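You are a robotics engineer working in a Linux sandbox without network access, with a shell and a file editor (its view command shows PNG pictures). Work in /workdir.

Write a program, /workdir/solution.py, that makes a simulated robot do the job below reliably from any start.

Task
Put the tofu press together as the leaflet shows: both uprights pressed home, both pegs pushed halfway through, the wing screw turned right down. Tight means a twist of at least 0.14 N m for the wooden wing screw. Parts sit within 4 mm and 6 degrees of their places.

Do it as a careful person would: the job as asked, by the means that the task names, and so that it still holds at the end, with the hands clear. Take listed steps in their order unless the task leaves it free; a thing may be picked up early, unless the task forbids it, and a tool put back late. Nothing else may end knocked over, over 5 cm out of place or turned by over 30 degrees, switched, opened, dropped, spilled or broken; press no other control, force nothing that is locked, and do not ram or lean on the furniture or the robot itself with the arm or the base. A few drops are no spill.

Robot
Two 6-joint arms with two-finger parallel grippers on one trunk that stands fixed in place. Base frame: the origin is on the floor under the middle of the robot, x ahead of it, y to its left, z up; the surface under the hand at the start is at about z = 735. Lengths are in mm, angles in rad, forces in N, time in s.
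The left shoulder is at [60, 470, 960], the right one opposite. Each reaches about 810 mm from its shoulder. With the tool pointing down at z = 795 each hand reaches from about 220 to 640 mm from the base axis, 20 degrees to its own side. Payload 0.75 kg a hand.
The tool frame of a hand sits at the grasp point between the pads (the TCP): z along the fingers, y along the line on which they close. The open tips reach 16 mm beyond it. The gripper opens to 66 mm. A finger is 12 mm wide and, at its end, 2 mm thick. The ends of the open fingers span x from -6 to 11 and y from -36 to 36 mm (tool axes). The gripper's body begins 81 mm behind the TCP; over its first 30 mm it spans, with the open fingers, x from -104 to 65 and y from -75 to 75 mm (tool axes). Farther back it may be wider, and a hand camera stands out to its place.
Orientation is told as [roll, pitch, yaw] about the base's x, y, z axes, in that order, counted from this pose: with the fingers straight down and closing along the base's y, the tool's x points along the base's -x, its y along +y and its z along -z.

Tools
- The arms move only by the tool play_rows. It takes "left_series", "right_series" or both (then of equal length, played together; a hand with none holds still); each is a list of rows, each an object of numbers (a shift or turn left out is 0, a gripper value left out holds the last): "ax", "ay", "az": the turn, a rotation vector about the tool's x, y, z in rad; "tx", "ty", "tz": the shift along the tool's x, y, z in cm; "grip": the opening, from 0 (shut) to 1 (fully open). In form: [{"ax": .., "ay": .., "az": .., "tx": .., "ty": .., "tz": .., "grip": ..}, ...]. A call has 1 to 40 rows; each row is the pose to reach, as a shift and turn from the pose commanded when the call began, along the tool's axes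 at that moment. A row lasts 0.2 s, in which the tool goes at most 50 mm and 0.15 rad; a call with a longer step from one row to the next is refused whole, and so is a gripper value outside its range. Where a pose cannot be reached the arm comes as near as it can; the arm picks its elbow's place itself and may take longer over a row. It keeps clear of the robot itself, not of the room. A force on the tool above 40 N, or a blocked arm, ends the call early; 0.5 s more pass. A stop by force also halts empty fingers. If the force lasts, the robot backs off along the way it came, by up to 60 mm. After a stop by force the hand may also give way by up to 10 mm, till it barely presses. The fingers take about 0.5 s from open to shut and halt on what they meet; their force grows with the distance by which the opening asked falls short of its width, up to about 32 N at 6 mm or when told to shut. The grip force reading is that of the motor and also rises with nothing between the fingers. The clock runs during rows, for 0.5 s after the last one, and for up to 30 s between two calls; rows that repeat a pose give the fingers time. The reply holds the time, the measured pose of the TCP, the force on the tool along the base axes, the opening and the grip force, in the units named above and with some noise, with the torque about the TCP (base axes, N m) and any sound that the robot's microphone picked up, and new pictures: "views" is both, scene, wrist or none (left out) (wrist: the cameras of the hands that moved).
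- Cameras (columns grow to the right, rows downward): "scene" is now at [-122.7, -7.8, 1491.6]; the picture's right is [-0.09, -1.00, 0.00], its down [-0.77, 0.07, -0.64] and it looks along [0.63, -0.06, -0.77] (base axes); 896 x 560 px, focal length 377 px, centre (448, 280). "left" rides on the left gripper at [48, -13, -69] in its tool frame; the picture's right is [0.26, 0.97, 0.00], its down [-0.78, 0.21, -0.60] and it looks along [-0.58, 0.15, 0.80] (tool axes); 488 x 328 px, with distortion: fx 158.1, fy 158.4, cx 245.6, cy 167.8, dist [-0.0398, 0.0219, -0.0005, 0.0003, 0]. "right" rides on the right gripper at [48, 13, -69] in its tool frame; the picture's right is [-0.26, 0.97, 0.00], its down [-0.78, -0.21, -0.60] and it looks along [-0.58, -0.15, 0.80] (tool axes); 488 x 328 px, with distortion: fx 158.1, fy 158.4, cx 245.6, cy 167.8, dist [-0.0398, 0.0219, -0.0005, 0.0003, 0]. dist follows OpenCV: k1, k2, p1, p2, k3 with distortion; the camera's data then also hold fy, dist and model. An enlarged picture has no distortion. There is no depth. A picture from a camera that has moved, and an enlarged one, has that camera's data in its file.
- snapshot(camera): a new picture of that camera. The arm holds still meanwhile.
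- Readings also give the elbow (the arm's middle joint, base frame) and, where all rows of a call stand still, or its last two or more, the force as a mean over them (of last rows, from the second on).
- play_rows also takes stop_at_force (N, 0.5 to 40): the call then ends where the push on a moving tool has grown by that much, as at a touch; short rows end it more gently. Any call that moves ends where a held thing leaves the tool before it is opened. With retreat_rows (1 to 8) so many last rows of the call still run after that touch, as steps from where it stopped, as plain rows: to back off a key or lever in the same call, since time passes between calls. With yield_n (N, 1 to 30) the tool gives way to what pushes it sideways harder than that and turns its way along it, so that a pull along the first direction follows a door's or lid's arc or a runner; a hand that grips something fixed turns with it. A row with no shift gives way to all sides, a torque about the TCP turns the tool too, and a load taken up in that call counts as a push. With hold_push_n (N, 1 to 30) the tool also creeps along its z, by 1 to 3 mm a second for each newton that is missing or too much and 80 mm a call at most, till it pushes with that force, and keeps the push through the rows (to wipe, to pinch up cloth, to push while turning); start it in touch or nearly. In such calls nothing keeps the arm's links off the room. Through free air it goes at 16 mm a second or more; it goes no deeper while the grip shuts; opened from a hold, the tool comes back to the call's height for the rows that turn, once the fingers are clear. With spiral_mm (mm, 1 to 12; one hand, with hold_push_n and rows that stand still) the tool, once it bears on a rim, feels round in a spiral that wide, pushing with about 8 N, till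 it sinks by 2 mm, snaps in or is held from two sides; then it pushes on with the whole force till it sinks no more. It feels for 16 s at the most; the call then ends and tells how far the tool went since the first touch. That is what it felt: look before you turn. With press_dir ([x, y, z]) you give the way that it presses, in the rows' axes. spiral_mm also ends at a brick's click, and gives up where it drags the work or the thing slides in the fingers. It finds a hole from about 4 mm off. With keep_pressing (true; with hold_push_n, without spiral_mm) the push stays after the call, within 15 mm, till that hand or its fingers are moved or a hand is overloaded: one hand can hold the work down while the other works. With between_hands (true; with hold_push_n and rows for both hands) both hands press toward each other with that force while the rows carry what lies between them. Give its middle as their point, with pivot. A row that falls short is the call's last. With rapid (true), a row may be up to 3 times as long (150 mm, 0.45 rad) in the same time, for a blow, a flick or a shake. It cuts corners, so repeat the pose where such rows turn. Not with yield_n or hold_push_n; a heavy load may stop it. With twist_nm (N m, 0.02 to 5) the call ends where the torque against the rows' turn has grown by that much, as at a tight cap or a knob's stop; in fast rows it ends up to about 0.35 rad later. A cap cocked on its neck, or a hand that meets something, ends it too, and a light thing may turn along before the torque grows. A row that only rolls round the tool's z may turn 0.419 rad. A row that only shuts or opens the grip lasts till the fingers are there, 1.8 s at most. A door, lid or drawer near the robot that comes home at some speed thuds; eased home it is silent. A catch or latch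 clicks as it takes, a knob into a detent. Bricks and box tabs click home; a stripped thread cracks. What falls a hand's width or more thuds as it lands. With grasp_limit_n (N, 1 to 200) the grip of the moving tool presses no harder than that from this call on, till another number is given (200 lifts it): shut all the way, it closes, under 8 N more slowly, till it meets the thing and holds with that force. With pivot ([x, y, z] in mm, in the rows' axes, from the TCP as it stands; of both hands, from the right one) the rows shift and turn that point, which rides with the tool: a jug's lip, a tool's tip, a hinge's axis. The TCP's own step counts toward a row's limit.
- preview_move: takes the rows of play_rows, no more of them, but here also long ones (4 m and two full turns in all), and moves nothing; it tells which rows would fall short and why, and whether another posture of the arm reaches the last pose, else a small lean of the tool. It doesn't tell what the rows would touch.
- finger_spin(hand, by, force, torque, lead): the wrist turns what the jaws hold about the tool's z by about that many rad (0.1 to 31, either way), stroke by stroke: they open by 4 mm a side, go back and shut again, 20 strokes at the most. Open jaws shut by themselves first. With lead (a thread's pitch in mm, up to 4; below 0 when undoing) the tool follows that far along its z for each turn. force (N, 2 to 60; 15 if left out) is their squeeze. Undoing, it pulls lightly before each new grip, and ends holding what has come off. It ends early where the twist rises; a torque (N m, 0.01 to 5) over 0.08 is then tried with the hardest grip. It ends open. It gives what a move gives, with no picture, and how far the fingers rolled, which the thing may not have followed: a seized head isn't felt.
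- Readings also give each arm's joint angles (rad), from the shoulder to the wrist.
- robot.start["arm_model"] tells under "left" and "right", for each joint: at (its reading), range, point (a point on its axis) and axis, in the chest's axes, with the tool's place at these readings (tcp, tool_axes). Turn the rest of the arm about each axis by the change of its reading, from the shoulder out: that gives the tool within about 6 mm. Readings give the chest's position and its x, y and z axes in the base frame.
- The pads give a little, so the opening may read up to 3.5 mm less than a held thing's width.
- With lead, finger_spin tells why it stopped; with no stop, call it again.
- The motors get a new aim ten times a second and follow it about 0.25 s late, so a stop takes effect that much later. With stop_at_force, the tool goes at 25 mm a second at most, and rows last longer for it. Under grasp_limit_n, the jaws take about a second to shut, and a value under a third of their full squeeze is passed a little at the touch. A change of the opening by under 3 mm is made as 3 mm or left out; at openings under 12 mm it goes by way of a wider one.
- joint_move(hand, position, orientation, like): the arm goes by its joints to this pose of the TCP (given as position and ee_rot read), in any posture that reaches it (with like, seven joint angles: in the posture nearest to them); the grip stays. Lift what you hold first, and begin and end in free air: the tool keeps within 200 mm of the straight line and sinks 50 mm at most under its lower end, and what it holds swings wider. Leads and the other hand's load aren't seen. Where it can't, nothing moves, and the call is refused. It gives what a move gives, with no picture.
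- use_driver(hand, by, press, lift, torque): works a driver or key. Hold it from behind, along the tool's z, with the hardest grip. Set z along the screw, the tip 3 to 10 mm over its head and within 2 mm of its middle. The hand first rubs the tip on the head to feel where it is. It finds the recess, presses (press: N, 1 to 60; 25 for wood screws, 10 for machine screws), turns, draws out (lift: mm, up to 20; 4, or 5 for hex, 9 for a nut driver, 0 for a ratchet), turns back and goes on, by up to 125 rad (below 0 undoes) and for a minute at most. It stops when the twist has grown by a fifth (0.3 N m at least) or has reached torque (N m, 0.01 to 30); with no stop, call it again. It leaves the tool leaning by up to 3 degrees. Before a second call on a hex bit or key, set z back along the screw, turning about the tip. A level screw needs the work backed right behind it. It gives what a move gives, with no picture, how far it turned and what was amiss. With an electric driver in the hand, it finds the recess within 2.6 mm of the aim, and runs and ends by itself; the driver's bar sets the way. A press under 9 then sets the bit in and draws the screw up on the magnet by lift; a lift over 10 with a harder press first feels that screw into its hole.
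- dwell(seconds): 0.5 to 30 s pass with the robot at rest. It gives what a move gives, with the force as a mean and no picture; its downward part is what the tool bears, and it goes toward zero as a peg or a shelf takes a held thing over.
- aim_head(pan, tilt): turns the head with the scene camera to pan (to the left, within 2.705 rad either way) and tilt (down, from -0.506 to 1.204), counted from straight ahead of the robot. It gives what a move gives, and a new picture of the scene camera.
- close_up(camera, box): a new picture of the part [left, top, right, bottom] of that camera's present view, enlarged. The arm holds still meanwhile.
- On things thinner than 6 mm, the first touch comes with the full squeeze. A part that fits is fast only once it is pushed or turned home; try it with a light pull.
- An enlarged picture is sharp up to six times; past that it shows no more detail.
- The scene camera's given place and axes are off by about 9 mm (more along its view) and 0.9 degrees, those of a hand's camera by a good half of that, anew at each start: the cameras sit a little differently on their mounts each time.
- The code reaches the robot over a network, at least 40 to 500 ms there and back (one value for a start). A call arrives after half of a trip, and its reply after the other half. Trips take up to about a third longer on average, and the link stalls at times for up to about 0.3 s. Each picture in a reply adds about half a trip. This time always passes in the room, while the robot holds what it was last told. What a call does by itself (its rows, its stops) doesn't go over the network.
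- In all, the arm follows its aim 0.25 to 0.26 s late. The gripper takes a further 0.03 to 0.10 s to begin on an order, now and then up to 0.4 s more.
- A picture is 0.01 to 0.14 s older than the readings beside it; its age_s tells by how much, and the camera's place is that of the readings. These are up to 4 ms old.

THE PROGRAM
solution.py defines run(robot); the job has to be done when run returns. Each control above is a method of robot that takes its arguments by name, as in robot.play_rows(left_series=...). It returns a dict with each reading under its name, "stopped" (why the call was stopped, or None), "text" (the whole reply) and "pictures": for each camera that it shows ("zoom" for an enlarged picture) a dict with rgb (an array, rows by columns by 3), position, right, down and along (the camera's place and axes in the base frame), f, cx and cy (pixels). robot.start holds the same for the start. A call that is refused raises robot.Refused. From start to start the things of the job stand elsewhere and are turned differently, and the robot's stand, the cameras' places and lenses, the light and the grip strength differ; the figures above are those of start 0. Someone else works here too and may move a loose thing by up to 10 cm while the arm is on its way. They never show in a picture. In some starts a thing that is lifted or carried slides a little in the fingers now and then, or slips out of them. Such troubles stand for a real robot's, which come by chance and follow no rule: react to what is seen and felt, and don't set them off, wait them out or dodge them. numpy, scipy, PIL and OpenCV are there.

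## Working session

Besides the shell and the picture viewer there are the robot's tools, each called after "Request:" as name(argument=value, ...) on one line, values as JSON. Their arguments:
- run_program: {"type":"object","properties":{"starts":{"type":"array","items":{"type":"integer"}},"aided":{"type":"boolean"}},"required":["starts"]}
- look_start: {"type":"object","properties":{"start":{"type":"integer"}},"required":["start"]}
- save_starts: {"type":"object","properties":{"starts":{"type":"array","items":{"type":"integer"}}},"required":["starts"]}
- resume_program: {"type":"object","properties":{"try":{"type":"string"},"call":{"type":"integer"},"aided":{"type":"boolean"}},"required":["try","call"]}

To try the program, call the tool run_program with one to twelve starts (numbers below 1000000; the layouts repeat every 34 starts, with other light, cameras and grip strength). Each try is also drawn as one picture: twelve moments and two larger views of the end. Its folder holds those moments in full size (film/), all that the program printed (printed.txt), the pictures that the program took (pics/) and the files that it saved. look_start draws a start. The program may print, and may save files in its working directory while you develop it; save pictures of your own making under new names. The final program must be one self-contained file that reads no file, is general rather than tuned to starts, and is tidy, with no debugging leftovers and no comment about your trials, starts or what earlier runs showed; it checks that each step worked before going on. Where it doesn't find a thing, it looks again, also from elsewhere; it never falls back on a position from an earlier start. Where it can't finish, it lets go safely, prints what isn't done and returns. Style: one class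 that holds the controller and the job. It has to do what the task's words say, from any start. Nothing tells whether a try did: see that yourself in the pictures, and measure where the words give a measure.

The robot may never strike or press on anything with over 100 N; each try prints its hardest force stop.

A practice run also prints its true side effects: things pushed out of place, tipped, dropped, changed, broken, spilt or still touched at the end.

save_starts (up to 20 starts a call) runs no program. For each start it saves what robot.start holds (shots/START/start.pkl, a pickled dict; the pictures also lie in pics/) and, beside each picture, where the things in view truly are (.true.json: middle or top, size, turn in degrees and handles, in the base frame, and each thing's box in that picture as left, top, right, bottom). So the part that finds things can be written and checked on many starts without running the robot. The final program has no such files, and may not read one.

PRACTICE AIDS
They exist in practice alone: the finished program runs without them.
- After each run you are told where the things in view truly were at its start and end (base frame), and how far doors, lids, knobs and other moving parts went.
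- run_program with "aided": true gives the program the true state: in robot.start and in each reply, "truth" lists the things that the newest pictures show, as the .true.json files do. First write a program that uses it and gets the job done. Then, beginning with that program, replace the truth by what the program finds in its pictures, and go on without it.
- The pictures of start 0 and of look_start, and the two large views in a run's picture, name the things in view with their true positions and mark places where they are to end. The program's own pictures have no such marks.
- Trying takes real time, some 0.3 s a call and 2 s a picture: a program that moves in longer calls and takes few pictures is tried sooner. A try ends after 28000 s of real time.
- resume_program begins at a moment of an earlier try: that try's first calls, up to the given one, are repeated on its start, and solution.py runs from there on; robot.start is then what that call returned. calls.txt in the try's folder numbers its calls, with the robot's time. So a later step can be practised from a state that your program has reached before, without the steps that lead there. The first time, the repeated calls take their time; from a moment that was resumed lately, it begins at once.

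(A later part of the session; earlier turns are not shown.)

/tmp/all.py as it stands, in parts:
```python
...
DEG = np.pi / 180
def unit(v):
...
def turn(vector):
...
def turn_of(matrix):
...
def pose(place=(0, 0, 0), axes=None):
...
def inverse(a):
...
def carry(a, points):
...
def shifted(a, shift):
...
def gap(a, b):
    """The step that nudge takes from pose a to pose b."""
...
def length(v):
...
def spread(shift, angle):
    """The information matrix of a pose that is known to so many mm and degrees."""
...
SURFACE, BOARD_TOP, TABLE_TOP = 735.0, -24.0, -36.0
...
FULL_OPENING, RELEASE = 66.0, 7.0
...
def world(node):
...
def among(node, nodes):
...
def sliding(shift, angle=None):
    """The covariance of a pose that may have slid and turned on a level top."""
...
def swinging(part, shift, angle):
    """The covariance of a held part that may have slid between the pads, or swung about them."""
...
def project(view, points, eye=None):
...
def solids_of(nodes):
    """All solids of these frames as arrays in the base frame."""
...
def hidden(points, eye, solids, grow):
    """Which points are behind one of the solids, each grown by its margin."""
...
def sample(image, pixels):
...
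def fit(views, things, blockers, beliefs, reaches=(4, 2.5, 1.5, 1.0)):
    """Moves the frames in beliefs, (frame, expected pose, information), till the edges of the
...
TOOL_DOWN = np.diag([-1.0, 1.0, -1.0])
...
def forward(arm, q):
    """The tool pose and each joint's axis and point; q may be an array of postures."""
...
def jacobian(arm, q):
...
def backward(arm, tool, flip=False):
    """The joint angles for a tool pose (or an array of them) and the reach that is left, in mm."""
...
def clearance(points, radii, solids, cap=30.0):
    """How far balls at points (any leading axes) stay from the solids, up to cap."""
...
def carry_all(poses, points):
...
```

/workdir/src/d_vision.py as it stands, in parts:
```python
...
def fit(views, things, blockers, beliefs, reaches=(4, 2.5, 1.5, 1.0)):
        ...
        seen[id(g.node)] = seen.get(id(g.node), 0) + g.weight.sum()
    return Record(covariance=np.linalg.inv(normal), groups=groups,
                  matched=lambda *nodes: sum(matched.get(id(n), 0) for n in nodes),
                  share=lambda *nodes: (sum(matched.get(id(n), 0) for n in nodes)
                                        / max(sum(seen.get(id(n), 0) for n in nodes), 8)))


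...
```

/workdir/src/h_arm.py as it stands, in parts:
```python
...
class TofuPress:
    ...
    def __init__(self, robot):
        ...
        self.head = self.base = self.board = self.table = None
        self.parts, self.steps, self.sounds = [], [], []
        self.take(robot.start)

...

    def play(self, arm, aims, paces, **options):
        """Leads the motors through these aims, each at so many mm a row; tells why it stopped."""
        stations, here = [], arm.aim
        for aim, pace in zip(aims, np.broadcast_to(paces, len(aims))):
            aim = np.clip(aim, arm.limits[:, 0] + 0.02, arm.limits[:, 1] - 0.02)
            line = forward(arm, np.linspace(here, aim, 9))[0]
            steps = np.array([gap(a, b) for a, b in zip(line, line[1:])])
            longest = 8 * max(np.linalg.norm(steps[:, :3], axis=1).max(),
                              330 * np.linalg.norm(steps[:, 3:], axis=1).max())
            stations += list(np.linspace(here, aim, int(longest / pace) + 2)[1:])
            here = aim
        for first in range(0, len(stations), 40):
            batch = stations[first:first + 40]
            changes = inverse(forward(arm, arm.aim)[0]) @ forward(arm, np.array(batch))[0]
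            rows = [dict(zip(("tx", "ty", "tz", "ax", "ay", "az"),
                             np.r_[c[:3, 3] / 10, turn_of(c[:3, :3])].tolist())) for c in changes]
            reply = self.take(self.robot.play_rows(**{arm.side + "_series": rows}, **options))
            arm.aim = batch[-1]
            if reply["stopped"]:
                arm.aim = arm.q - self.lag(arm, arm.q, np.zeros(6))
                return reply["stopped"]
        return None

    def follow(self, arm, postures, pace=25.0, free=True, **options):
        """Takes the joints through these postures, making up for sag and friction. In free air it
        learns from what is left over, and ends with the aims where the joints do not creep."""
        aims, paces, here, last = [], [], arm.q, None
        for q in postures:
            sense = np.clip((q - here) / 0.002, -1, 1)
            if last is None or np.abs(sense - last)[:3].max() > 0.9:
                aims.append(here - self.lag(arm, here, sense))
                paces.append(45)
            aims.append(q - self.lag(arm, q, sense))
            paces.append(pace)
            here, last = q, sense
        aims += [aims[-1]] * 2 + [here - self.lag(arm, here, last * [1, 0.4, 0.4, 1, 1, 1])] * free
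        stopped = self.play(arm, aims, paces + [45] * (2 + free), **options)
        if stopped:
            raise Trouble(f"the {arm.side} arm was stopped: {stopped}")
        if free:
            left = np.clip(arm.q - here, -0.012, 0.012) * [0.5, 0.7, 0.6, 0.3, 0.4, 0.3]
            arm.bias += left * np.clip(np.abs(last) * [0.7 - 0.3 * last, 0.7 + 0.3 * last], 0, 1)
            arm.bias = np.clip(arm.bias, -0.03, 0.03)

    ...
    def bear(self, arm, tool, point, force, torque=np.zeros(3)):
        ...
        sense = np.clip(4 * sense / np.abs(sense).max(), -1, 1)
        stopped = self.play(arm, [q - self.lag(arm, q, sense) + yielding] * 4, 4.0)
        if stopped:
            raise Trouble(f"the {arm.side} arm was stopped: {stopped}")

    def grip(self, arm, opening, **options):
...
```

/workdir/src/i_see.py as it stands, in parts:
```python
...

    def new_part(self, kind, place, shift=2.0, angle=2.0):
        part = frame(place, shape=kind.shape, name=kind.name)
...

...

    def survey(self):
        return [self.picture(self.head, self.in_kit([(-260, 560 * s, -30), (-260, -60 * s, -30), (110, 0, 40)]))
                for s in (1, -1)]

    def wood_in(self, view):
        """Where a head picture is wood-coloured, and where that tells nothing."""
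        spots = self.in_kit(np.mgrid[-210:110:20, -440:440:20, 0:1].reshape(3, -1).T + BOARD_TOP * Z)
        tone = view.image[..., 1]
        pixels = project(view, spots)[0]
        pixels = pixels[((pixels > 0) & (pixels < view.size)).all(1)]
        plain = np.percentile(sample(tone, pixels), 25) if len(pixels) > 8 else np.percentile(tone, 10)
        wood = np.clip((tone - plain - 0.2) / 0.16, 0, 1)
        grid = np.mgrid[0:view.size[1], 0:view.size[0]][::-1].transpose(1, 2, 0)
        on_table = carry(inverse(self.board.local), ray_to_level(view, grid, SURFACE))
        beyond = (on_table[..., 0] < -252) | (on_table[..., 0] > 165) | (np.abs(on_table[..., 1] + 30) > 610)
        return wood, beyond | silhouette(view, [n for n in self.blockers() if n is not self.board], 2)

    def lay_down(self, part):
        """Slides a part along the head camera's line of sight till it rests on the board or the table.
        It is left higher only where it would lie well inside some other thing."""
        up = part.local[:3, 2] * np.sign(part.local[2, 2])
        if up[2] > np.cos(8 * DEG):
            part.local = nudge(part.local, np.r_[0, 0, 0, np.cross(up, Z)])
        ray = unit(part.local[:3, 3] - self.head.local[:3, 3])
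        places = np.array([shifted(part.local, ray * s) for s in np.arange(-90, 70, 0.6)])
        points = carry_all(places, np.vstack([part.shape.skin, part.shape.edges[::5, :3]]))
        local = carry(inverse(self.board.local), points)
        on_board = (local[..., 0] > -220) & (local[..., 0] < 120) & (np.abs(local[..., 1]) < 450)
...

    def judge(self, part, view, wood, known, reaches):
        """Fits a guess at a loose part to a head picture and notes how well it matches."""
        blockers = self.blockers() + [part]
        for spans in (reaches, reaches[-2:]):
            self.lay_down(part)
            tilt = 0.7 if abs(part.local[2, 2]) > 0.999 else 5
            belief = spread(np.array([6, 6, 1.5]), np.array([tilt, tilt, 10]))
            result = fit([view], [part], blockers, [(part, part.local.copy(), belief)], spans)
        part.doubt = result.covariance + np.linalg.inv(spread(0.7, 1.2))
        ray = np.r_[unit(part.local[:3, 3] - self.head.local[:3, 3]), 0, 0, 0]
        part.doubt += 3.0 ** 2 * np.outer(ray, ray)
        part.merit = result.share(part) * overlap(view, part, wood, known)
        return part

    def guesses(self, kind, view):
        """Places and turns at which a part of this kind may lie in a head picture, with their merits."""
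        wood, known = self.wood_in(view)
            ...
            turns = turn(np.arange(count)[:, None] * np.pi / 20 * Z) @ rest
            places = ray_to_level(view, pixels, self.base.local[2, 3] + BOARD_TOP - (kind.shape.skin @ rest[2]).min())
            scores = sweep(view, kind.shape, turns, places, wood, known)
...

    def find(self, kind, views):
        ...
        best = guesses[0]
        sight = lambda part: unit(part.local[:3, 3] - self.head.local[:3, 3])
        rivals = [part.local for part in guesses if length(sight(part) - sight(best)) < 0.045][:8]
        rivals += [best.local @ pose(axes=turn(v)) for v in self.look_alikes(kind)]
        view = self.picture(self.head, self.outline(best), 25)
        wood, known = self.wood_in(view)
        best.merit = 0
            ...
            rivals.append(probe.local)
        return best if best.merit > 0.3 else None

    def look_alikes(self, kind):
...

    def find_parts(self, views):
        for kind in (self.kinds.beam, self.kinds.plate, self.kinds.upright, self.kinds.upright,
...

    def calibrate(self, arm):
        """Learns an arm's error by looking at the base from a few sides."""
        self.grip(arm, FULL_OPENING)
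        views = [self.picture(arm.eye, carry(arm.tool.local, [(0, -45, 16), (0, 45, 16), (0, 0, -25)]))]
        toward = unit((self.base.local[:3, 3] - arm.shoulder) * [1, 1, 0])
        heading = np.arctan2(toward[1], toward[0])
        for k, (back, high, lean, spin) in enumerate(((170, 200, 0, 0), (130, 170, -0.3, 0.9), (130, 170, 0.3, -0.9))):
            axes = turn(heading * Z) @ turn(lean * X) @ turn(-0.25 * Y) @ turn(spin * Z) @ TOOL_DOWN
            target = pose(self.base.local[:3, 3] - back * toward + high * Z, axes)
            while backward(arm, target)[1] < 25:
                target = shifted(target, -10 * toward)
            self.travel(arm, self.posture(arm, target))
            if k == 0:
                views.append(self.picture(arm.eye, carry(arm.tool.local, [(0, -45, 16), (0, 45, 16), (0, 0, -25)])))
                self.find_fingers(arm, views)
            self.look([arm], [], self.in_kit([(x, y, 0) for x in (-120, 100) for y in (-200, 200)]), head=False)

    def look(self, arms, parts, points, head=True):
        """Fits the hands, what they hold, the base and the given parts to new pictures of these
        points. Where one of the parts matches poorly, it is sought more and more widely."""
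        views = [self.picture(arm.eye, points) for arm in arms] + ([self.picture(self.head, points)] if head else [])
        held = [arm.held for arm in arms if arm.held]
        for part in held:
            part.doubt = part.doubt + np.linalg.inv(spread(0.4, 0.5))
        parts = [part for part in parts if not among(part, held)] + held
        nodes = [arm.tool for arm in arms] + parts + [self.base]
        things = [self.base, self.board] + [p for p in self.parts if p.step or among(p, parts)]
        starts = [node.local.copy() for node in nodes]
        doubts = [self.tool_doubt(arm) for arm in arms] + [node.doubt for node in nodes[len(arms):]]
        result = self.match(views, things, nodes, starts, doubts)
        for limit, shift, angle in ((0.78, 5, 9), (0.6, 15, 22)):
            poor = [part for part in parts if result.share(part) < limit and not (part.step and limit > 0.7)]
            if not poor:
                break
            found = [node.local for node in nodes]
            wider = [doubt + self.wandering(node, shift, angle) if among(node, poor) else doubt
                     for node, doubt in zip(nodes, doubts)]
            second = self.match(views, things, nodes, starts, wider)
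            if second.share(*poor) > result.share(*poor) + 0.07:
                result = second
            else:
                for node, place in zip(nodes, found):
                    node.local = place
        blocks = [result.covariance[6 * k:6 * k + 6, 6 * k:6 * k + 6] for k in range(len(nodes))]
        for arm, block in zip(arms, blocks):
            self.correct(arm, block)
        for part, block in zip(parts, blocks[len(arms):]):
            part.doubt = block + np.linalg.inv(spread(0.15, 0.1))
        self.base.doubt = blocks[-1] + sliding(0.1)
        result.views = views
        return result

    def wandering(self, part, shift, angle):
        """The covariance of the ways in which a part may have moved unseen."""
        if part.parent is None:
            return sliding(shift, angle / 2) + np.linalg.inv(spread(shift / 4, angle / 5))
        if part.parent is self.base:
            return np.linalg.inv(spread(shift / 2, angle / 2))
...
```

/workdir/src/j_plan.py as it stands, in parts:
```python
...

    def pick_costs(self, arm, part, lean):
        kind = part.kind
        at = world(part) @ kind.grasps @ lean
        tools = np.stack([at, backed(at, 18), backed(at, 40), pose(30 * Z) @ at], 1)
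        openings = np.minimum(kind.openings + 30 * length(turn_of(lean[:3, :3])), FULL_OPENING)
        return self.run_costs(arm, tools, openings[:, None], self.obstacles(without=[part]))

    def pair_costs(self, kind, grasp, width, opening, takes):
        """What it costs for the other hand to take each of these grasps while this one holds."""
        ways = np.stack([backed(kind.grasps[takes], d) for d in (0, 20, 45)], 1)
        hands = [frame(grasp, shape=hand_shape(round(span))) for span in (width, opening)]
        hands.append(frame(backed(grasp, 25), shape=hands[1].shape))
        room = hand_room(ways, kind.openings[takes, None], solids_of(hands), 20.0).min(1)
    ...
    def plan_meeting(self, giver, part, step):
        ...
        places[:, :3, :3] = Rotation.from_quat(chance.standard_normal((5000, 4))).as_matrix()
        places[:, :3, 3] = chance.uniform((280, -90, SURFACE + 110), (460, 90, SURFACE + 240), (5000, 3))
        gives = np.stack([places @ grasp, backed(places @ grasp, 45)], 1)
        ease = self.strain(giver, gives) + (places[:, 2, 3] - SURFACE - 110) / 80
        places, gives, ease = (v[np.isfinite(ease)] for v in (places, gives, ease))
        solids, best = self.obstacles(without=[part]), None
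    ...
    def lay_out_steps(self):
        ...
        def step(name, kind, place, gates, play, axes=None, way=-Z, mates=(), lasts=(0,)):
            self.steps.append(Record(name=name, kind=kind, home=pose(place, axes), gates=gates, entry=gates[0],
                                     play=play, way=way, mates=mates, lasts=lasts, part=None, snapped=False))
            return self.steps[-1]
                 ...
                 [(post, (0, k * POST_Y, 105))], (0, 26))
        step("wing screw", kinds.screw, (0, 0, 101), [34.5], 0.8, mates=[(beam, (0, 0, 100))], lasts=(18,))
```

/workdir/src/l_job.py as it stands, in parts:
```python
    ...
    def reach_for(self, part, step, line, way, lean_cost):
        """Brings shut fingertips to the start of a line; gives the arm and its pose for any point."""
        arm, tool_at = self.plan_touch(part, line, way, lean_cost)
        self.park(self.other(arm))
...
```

```bash
cd /workdir; cp -r src /tmp/src_bak1; cat > /tmp/e1.py <<'EOF'
from ed import *
# ---- vision: expose seen
sub('d','''                  matched=lambda *nodes: sum(matched.get(id(n), 0) for n in nodes),
''','''                  seen=lambda node: seen.get(id(node), 0),
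''')
sub('d','''    return Record(covariance=np.linalg.inv(normal), groups=groups,''','''    return Record(covariance=np.linalg.inv(normal),''')
# ---- arm
setdef('h','play','''
    def play(self, arm, aims, paces, **options):
        """Leads the motors through these aims, each at so many mm a row."""
        stations, here = [], arm.aim
        for aim, pace in zip(aims, np.broadcast_to(paces, len(aims))):
            aim = np.clip(aim, arm.limits[:, 0] + 0.02, arm.limits[:, 1] - 0.02)
            line = forward(arm, np.linspace(here, aim, 9))[0]
            steps = np.array([gap(a, b) for a, b in zip(line, line[1:])])
            longest = 8 * max(np.linalg.norm(steps[:, :3], axis=1).max(),
                              330 * np.linalg.norm(steps[:, 3:], axis=1).max())
            stations += list(np.linspace(here, aim, int(longest / pace) + 2)[1:])
            here = aim
        opening = options.pop("opening", None)
        for first in range(0, len(stations), 39):
            batch = stations[first:first + 39]
            changes = inverse(forward(arm, arm.aim)[0]) @ forward(arm, np.array(batch))[0]
            rows = [dict(zip(("tx", "ty", "tz", "ax", "ay", "az"),
                             np.r_[c[:3, 3] / 10, turn_of(c[:3, :3])].tolist())) for c in changes]
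            if opening is not None:
                rows.append({**rows[-1], "grip": float(opening / FULL_OPENING)})
            reply = self.take(self.robot.play_rows(**{arm.side + "_series": rows}, **options))
            arm.aim = self.idle_aim(arm) if reply["stopped"] else batch[-1]
            if reply["stopped"]:
                raise Trouble(f"the {arm.side} arm was stopped: {reply['stopped']}")
            if arm.held and arm.opening < max(arm.held.width - 6, 2.5):
                raise Trouble(f"the {arm.held.name} has slipped")

    def idle_aim(self, arm):
        """The aim at which the arm stays where it is and presses on nothing."""
        return arm.q - self.lag(arm, arm.q, np.zeros(6))
''')
setdef('h','follow','''
    def follow(self, arm, postures, pace=25.0, free=True, **options):
        """Takes the joints through these postures, making up for sag and friction. In free air it
        learns from what is left over, and ends with the aims where the joints do not creep."""
        aims, paces, here, last = [], [], arm.q, None
        for q, speed in zip(postures, np.broadcast_to(pace, len(postures))):
            sense = np.clip((q - here) / 0.002, -1, 1)
            if last is None or np.abs(sense - last)[:3].max() > 0.9:
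                aims.append(here - self.lag(arm, here, sense))
                paces.append(45)
            aims.append(q - self.lag(arm, q, sense))
            paces.append(speed)
            here, last = q, sense
        ending = [aims[-1]] + [aims[-1], here - self.lag(arm, here, last * [1, 0.4, 0.4, 1, 1, 1])] * free
        self.play(arm, aims + ending, paces + [45] * len(ending), **options)
        if free:
            left = np.clip(arm.q - here, -0.012, 0.012) * [0.5, 0.7, 0.6, 0.3, 0.4, 0.3]
            arm.bias += left * np.clip(np.abs(last) * [0.7 - 0.3 * last, 0.7 + 0.3 * last], 0, 1)
            arm.bias = np.clip(arm.bias, -0.03, 0.03)
''')
sub('h','''        stopped = self.play(arm, [q - self.lag(arm, q, sense) + yielding] * 4, 4.0)
        if stopped:
            raise Trouble(f"the {arm.side} arm was stopped: {stopped}")
''','''        self.play(arm, [q - self.lag(arm, q, sense) + yielding] * 4, 4.0)
''')
setdef('h','bear','''
    def bear(self, arm, tool, point, force):
        """Aims the motors so that the tool, stopped at this pose, exerts a force at a point."""
        q = self.posture(arm, tool, arm.q)
        rows = jacobian(arm, q)
        yielding = rows.T @ np.r_[force, np.cross(point - tool[:3, 3], force)] / self.STIFFNESS
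        sense = np.linalg.solve(rows, np.r_[force, 0, 0, 0])
        sense = np.clip(4 * sense / np.abs(sense).max(), -1, 1)
        self.play(arm, [q - self.lag(arm, q, sense) + yielding] * 4, 4.0)
''')
setdef('h','grip','''
    def grip(self, arm, opening):
        row = {"grip": float(np.clip(opening / FULL_OPENING, 0, 1))}
        self.take(self.robot.play_rows(**{arm.side + "_series": [row] * (1 if opening else 3)}))
''')
setdef('h','travel','''
    def travel(self, arm, goal, margin=28.0):
        """Goes to a posture by the lowest way that keeps hand and load a margin clear of everything."""
        solids, best = self.obstacles(arm), None
        lift = np.array([0, -1.0, 0, 0, 0, 0])
        ways = [(0, 0)] + [(a, b) for a in (0.06, 0.14, 0.24, 0.38, 0.55) for b in (0.06, 0.14, 0.24, 0.38, 0.55)]
        for up, down in sorted(ways, key=sum):
            corners = [arm.q, arm.q + up * lift, goal + down * lift, goal]
            line = np.vstack([np.linspace(a, b, int(length(b - a) / 0.03) + 2) for a, b in zip(corners, corners[1:])])
            room, places = self.room_along(arm, line, solids)
            gone = np.r_[0, np.cumsum(np.linalg.norm(np.diff(places, axis=0), axis=1))]
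            wanted = np.minimum(room[0] + 0.12 * gone, room[-1] + 0.12 * (gone[-1] - gone)).clip(None, margin + 2) - 2
            lack = (wanted - room).max()
            if best is None or lack < best.lack - 1:
                best = Record(lack=lack, corners=corners[1:] if up else [goal], room=(room - np.minimum(wanted, 2)).min())
            if lack <= 0:
                break
        if best.room < -3:
            raise Trouble(f"the {arm.side} arm has no free way")
        pace = 34.0 if arm.held else 44.0
        self.follow(arm, best.corners, [0.7 * pace, pace, 0.7 * pace] if len(best.corners) > 1 else 0.9 * pace)

    def withdraw(self, arm):
        """Draws a hand out of whatever it is near, by the way with the most room."""
        solids = self.obstacles(arm)
        ways = [-arm.tool.local[:3, 2], Z, unit(Z - arm.tool.local[:3, 2]), -X]
        lines = [np.array([self.posture(arm, shifted(arm.tool.local, d * way), arm.q) for d in (0, 8, 16, 28, 45)])
                 for way in ways]
        rooms = [self.room_along(arm, line, solids)[0] for line in lines]
        if rooms[0][0] < 20:
            merits = [np.minimum(room, 3).sum() + 0.02 * room[-1] for room in rooms]
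            self.follow(arm, lines[int(np.argmax(merits))][1:], 8.0)
''')
# ---- seeing
sub('i','''    def new_part(self''','''    def on_board(self, points):
        return carry(world(self.board), points)

    def new_part(self''')
setdef('i','survey','''
    def survey(self):
        return [self.picture(self.head, self.on_board([(-260, 560 * s, -30), (-260, -60 * s, -30), (110, 0, 40)]))
                for s in (1, -1)]

    def overlook(self, arm):
        """Pictures of an arm's side of the table from above, by its hand's camera."""
        side = np.sign(arm.shoulder[1])
        self.grip(arm, FULL_OPENING)
        self.travel(arm, self.posture(arm, self.within_reach(arm, pose(self.on_board((-90, 150 * side, 250)), TOOL_DOWN))))
        self.look([arm], [], self.outline(self.base), head=False)
        return [self.picture(arm.eye, self.on_board([(x, y * side, BOARD_TOP) for x in (-190, 160) for y in span]))
                for span in ((-40, 240), (200, 480))]

    def within_reach(self, arm, tool):
        while backward(arm, tool)[1] < 25:
            tool = shifted(tool, 10 * unit(arm.shoulder - tool[:3, 3]) * [1, 1, 0.2])
        return tool

    def outline(self, part, near=None, reach=70.0):
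        """A thing's skin in the base frame, or what of it lies within reach of a point."""
        points = carry(world(part), part.shape.skin)
        if near is None:
            return points
        distances = np.linalg.norm(points - near, axis=1)
        return points[distances < max(reach, distances.min() + 10)]
''')
sub('i','''"""Where a head picture is wood-coloured, and where that tells nothing."""
        spots = self.in_kit(''','''"""Where a picture is wood-coloured, and where that tells nothing."""
        spots = self.on_board(''')
sub('i','''    def lay_down(self, part):
        """Slides a part along the head camera's line''','''    def sight(self, view, part):
        return unit(world(part)[:3, 3] - world(view.eye)[:3, 3])

    def lay_down(self, part, view):
        """Slides a part along the camera's line''')
sub('i','''        ray = unit(part.local[:3, 3] - self.head.local[:3, 3])
        places''','''        ray = self.sight(view, part)
        places''')
setdef('i','judge','''
    def judge(self, part, view, wood, known, reaches):
        """Fits a guess at a loose part to a picture and notes how well it matches."""
        blockers = self.blockers() + [part]
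        for spans in (reaches, reaches[-2:]):
            self.lay_down(part, view)
            tilt = 0.7 if abs(part.local[2, 2]) > 0.999 else 5
            belief = spread(np.array([6, 6, 1.5]), np.array([tilt, tilt, 10]))
            result = fit([view], [part], blockers, [(part, part.local.copy(), belief)], spans)
        part.merit = result.share(part) * overlap(view, part, wood, known)
        poor, ray = max(0.85 - part.merit, 0), np.r_[self.sight(view, part), 0, 0, 0]
        part.doubt = result.covariance + np.linalg.inv(spread(0.7 + 6 * poor, 1.2 + 15 * poor)) + 9 * np.outer(ray, ray)
        return part
''')
sub('i','may lie in a head picture','may lie in a picture')
sub('i','self.base.local[2, 3] + BOARD_TOP -','self.board.local[2, 3] + BOARD_TOP -')
sub('i','''        sight = lambda part: unit(part.local[:3, 3] - self.head.local[:3, 3])
        rivals = [part.local for part in guesses if length(sight(part) - sight(best)) < 0.045][:8]
''','''        view = self.picture(views[0].eye, self.outline(best), 25)
        rivals = [part.local for part in guesses if length(self.sight(view, part) - self.sight(view, best)) < 0.045][:8]
''')
sub('i','''        view = self.picture(self.head, self.outline(best), 25)
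''','')
sub('i','''        return best if best.merit > 0.3 else None
''','''        self.turned_over(best, view)
        return best if best.merit > 0.3 else None

    def turned_over(self, part, view):
        """Tells by its grey disc whether the block is the other way up than believed, and amends that."""
        if part.kind is not self.kinds.block:
            return False
        eye = world(view.eye)[:3, 3]
        facing = -self.sight(view, part) @ world(part)[:3, 2]
        ring = turn(np.arange(16)[:, None] * np.pi / 8 * Z) @ X
        rings = [carry(world(part), radius * ring + 28 * np.sign(facing) * Z) for radius in (6, 16.5)]
        solids = solids_of([node for node in self.blockers() if node is not part])
        rings = [points[~hidden(points, eye, solids, 1.5)] for points in rings]
        if abs(facing) < 0.3 or min(len(points) for points in rings) < 8:
            return False
        middle, rim = (np.median(sample(view.image[..., 1], project(view, points)[0])) for points in rings)
        if (middle < rim - 0.2) == (facing > 0):
            return False
        part.local = part.local @ pose(axes=turn(np.pi * X))
        return True
''')
setdef('i','find_parts','''
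    def missing(self, kind):
        return sum(step.kind is kind for step in self.steps) - sum(part.kind is kind for part in self.parts)

    def find_parts(self, views):
        """Seeks whatever parts are not accounted for, the large ones first."""
        kinds = self.kinds
        for kind in (kinds.beam, kinds.long, kinds.short, kinds.plate, kinds.upright, kinds.block, kinds.screw, kinds.peg):
            for _ in range(self.missing(kind)):
                part = self.find(kind, views)
                if part:
                    self.parts.append(part)
''')
setdef('i','calibrate','''
    def calibrate(self, arm):
        """Learns an arm's error by looking at the base from a few sides."""
        self.grip(arm, FULL_OPENING)
        tips = [(0, -45, 16), (0, 45, 16), (0, 0, -25)]
        views = [self.picture(arm.eye, carry(arm.tool.local, tips))]
        toward = unit((self.base.local[:3, 3] - arm.shoulder) * [1, 1, 0])
        heading, good = np.arctan2(toward[1], toward[0]), 0
        for back, high, lean, spin in ((170, 200, 0, 0), (130, 170, -0.3, 0.9), (130, 170, 0.3, -0.9)) * 2:
            axes = turn(heading * Z) @ turn(lean * X) @ turn(-0.25 * Y) @ turn(spin * Z) @ TOOL_DOWN
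            target = self.within_reach(arm, pose(self.base.local[:3, 3] - back * toward + high * Z, axes))
            self.travel(arm, self.posture(arm, target))
            if len(views) == 1:
                views.append(self.picture(arm.eye, carry(arm.tool.local, tips)))
                self.find_fingers(arm, views)
            seen = self.look([arm], [], self.in_kit([(x, y, 0) for x in (-120, 100) for y in (-200, 200)]), head=False)
            good += seen.share(self.base) > 0.55
            if good == 3:
                return
        raise Trouble(f"the {arm.side} hand's camera does not find the base")
''')
setdef('i','look','''
    def look(self, arms, parts, points, head=True):
        """Fits the hands, what they hold, the base and the given parts to new pictures of these
        points. Where one of them matches poorly, it is sought more and more widely."""
        views = [self.picture(arm.eye, points) for arm in arms] + ([self.picture(self.head, points)] if head else [])
        held = [arm.held for arm in arms if arm.held]
        for part in held:
            part.doubt = part.doubt + np.linalg.inv(spread(0.4, 0.5)) * (part.parent is not self.base)
        parts = [part for part in parts if not among(part, held)] + held
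        nodes = [arm.tool for arm in arms] + parts + [self.base]
        things = [self.base, self.board] + [p for p in self.parts if p.step or among(p, parts)]
        starts = [node.local.copy() for node in nodes]
        doubts = [self.tool_doubt(arm) for arm in arms] + [node.doubt for node in nodes[len(arms):]]
        result = self.match(views, things, nodes, starts, doubts)
        for limit, shift, angle in ((0.78, 5, 9), (0.6, 15, 22)):
            poor = [part for part in parts if result.share(part) < limit and not (part.step and limit > 0.7)]
            poor += [self.base] * (head and result.seen(self.base) > 20 and result.share(self.base) < limit - 0.15)
            if not poor:
                break
            found = [node.local for node in nodes]
            wider = [doubt + self.wandering(node, shift, angle) if among(node, poor) else doubt
                     for node, doubt in zip(nodes, doubts)]
            second = self.match(views, things, nodes, starts, wider)
            if second.share(*poor) > result.share(*poor) + 0.07:
                result = second
            else:
                for node, place in zip(nodes, found):
                    node.local = place
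        result.views = views
        if result.share(*things) < 0.35:
            for node, start in zip(nodes, starts):
                node.local = start
            return result
        blocks = [result.covariance[6 * k:6 * k + 6, 6 * k:6 * k + 6] for k in range(len(nodes))]
        for arm, block in zip(arms, blocks):
            self.correct(arm, block)
        for part, block in zip(parts, blocks[len(arms):]):
            part.doubt = block + np.linalg.inv(spread(0.15, 0.1))
        self.base.doubt = blocks[-1] + sliding(0.1)
        return result
''')
setdef('i','wandering','''
    def wandering(self, node, shift, angle):
        """The covariance of the ways in which a thing may have moved unseen."""
        if node is self.base:
            return sliding(shift, angle / 2)
        if node.parent is None:
            return sliding(shift, angle / 2) + np.linalg.inv(spread(shift / 4, angle / 5))
        if node.parent is not self.base:
            return swinging(node, shift, angle)
        if node.kind is self.kinds.screw:
            return np.linalg.inv(spread(shift / 10, np.array([0.2, 0.2, 1]) * angle))
        return np.linalg.inv(spread(shift / 2, angle / 2))
''')
s=open('src/i_see.py').read()+'''
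    def best_match(self, views, node, starts, doubt):
        """Fits one thing from each of these poses and leaves it at the best; tells how well it matches."""
        tries = [(self.match(views, [node], [node], [start], [doubt]).share(node), node.local) for start in starts]
        share, node.local = max(tries, key=lambda attempt: attempt[0])
        node.doubt = doubt * min(1.0, 2.0 / doubt[0, 0])
        return share
'''
open('src/i_see.py','w').write(s)
# ---- planning
setdef('j','pick_costs','''
    def pick_costs(self, arm, part, lean):
        """What it costs to take a part by each grasp; those like one that has failed cost more."""
        kind = part.kind
        at = world(part) @ kind.grasps @ lean
        tools = np.stack([at, backed(at, 18), backed(at, 40), pose(30 * Z) @ at], 1)
        openings = np.minimum(kind.openings + 30 * length(turn_of(lean[:3, :3])), FULL_OPENING)
        costs = self.run_costs(arm, tools, openings[:, None], self.obstacles(without=[part]))
        for failed in self.failures:
            costs += 2.5 * (np.linalg.norm((at - failed) * [40, 40, 40, 1], axis=(1, 2)) < 28)
        return costs
''')
setdef('j','plan_touch','''
    def plan_touch(self, part, line):
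        """An arm, and its pose for any point, with which the shut fingertips can follow a line downward."""
        axes = Rotation.from_quat(np.random.default_rng(2).standard_normal((9000, 4))).as_matrix()
        leans = np.arccos(-axes[:, 2, 2])
        axes, leans = axes[leans < 65 * DEG], leans[leans < 65 * DEG]
        corners = np.array([(x, y, 16) for x in (-1.3, 8.3) for y in (-2.5, 2.5)]) @ axes.transpose(0, 2, 1)
        tips = corners[np.arange(len(axes)), corners[..., 2].argmin(1)]
        tools = np.tile(np.eye(4), (len(axes), len(line), 1, 1))
        tools[..., :3, :3], tools[..., :3, 3] = axes[:, None], line - tips[:, None]
        solids = self.obstacles(without=[part])
        costs = np.array([self.run_costs(arm, tools, 0.0, solids) + 4 * leans ** 2 for arm in self.arms])
        side, k = np.unravel_index(costs.argmin(), costs.shape)
        if not np.isfinite(costs.min()):
            raise Trouble(f"the top of the {part.name} is out of reach")
        return self.arms[side], lambda point: pose(point - tips[k], axes[k])

    def plan_rest(self, arm):
        """A tool pose at which the held part lies on a free spot of the board, as it would by itself
        if the arm can manage that."""
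        part, chance, count = arm.held, np.random.default_rng(3), 2500
        rests = np.array(part.kind.rests)[chance.integers(len(part.kind.rests), size=count)]
        tilts = chance.standard_normal((count, 3)) * chance.choice((0, 0.25, 0.7), (count, 1))
        places = np.tile(np.eye(4), (count, 1, 1))
        places[:, :3, :3] = turn(chance.uniform(-np.pi, np.pi, (count, 1)) * Z) @ turn(tilts) @ rests
        places[:, :3, 3] = self.on_board(chance.uniform((-180, -380, BOARD_TOP), (80, 380, BOARD_TOP), (count, 3)))
        places[:, 2, 3] += 1.0 - (places[:, 2, :3] @ part.shape.skin.T).min(1)
        tools, solids = places @ inverse(part.local), self.obstacles(without=[part])
        runs = np.stack([tools, backed(tools, 30), pose(40 * Z) @ tools], 1)
        room = clearance(carry_all(pose(25 * Z) @ places, part.shape.skin[::2]), 0, solids, 25.0).min(1)
        costs = self.run_costs(arm, runs, part.width + RELEASE, solids) + 12 * np.linalg.norm(tilts, axis=1) - room
        if not np.isfinite(costs.min()):
            raise Trouble(f"there is no room to lay the {part.name} down")
        return tools[costs.argmin()]
''')
sub('j','''part=None, snapped=False))''','''part=None, snapped=False,
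                                     done=False))''')
sub('j','(0, 0, 101), [34.5]','(0, 0, 100.6), [34.9]')
sub('j','lasts=(18,))','lasts=(18.5,))')
sub('j','''        places[:, :3, 3] = chance.uniform((280, -90, SURFACE + 110), (460, 90, SURFACE + 240), (5000, 3))
''','''        places[:, :3, 3] = chance.uniform((280, -90, SURFACE + 110), (460, 90, SURFACE + 240), (5000, 3))
''')
sub('j','''        ease = self.strain(giver, gives) + (places[:, 2, 3] - SURFACE - 110) / 80
''','''        overhang = np.maximum(self.on_board((-180, 0, 0))[0] - places[:, 0, 3], 0)
        ease = self.strain(giver, gives) + (places[:, 2, 3] - SURFACE - 110) / 80 + overhang / 40
''')
sub('h','self.parts, self.steps, self.sounds = [], [], []','self.parts, self.steps, self.sounds, self.failures = [], [], [], []')
EOF
PYTHONPATH=. python3 /tmp/e1.py; grep -n "matched\|\.groups" src/*.py dev.py harness.py offfind.py | head
```

```text
src/b_shape.py:3:# A shape is a list of edge samples, which are matched to pictures, and of solids, which hide
src/d_vision.py:224:    matched, seen = {}, {}
src/d_vision.py:227:        matched[id(g.node)] = matched.get(id(g.node), 0) + (good * g.weight).sum()
src/d_vision.py:231:                  share=lambda *nodes: (sum(matched.get(id(n), 0) for n in nodes)
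```

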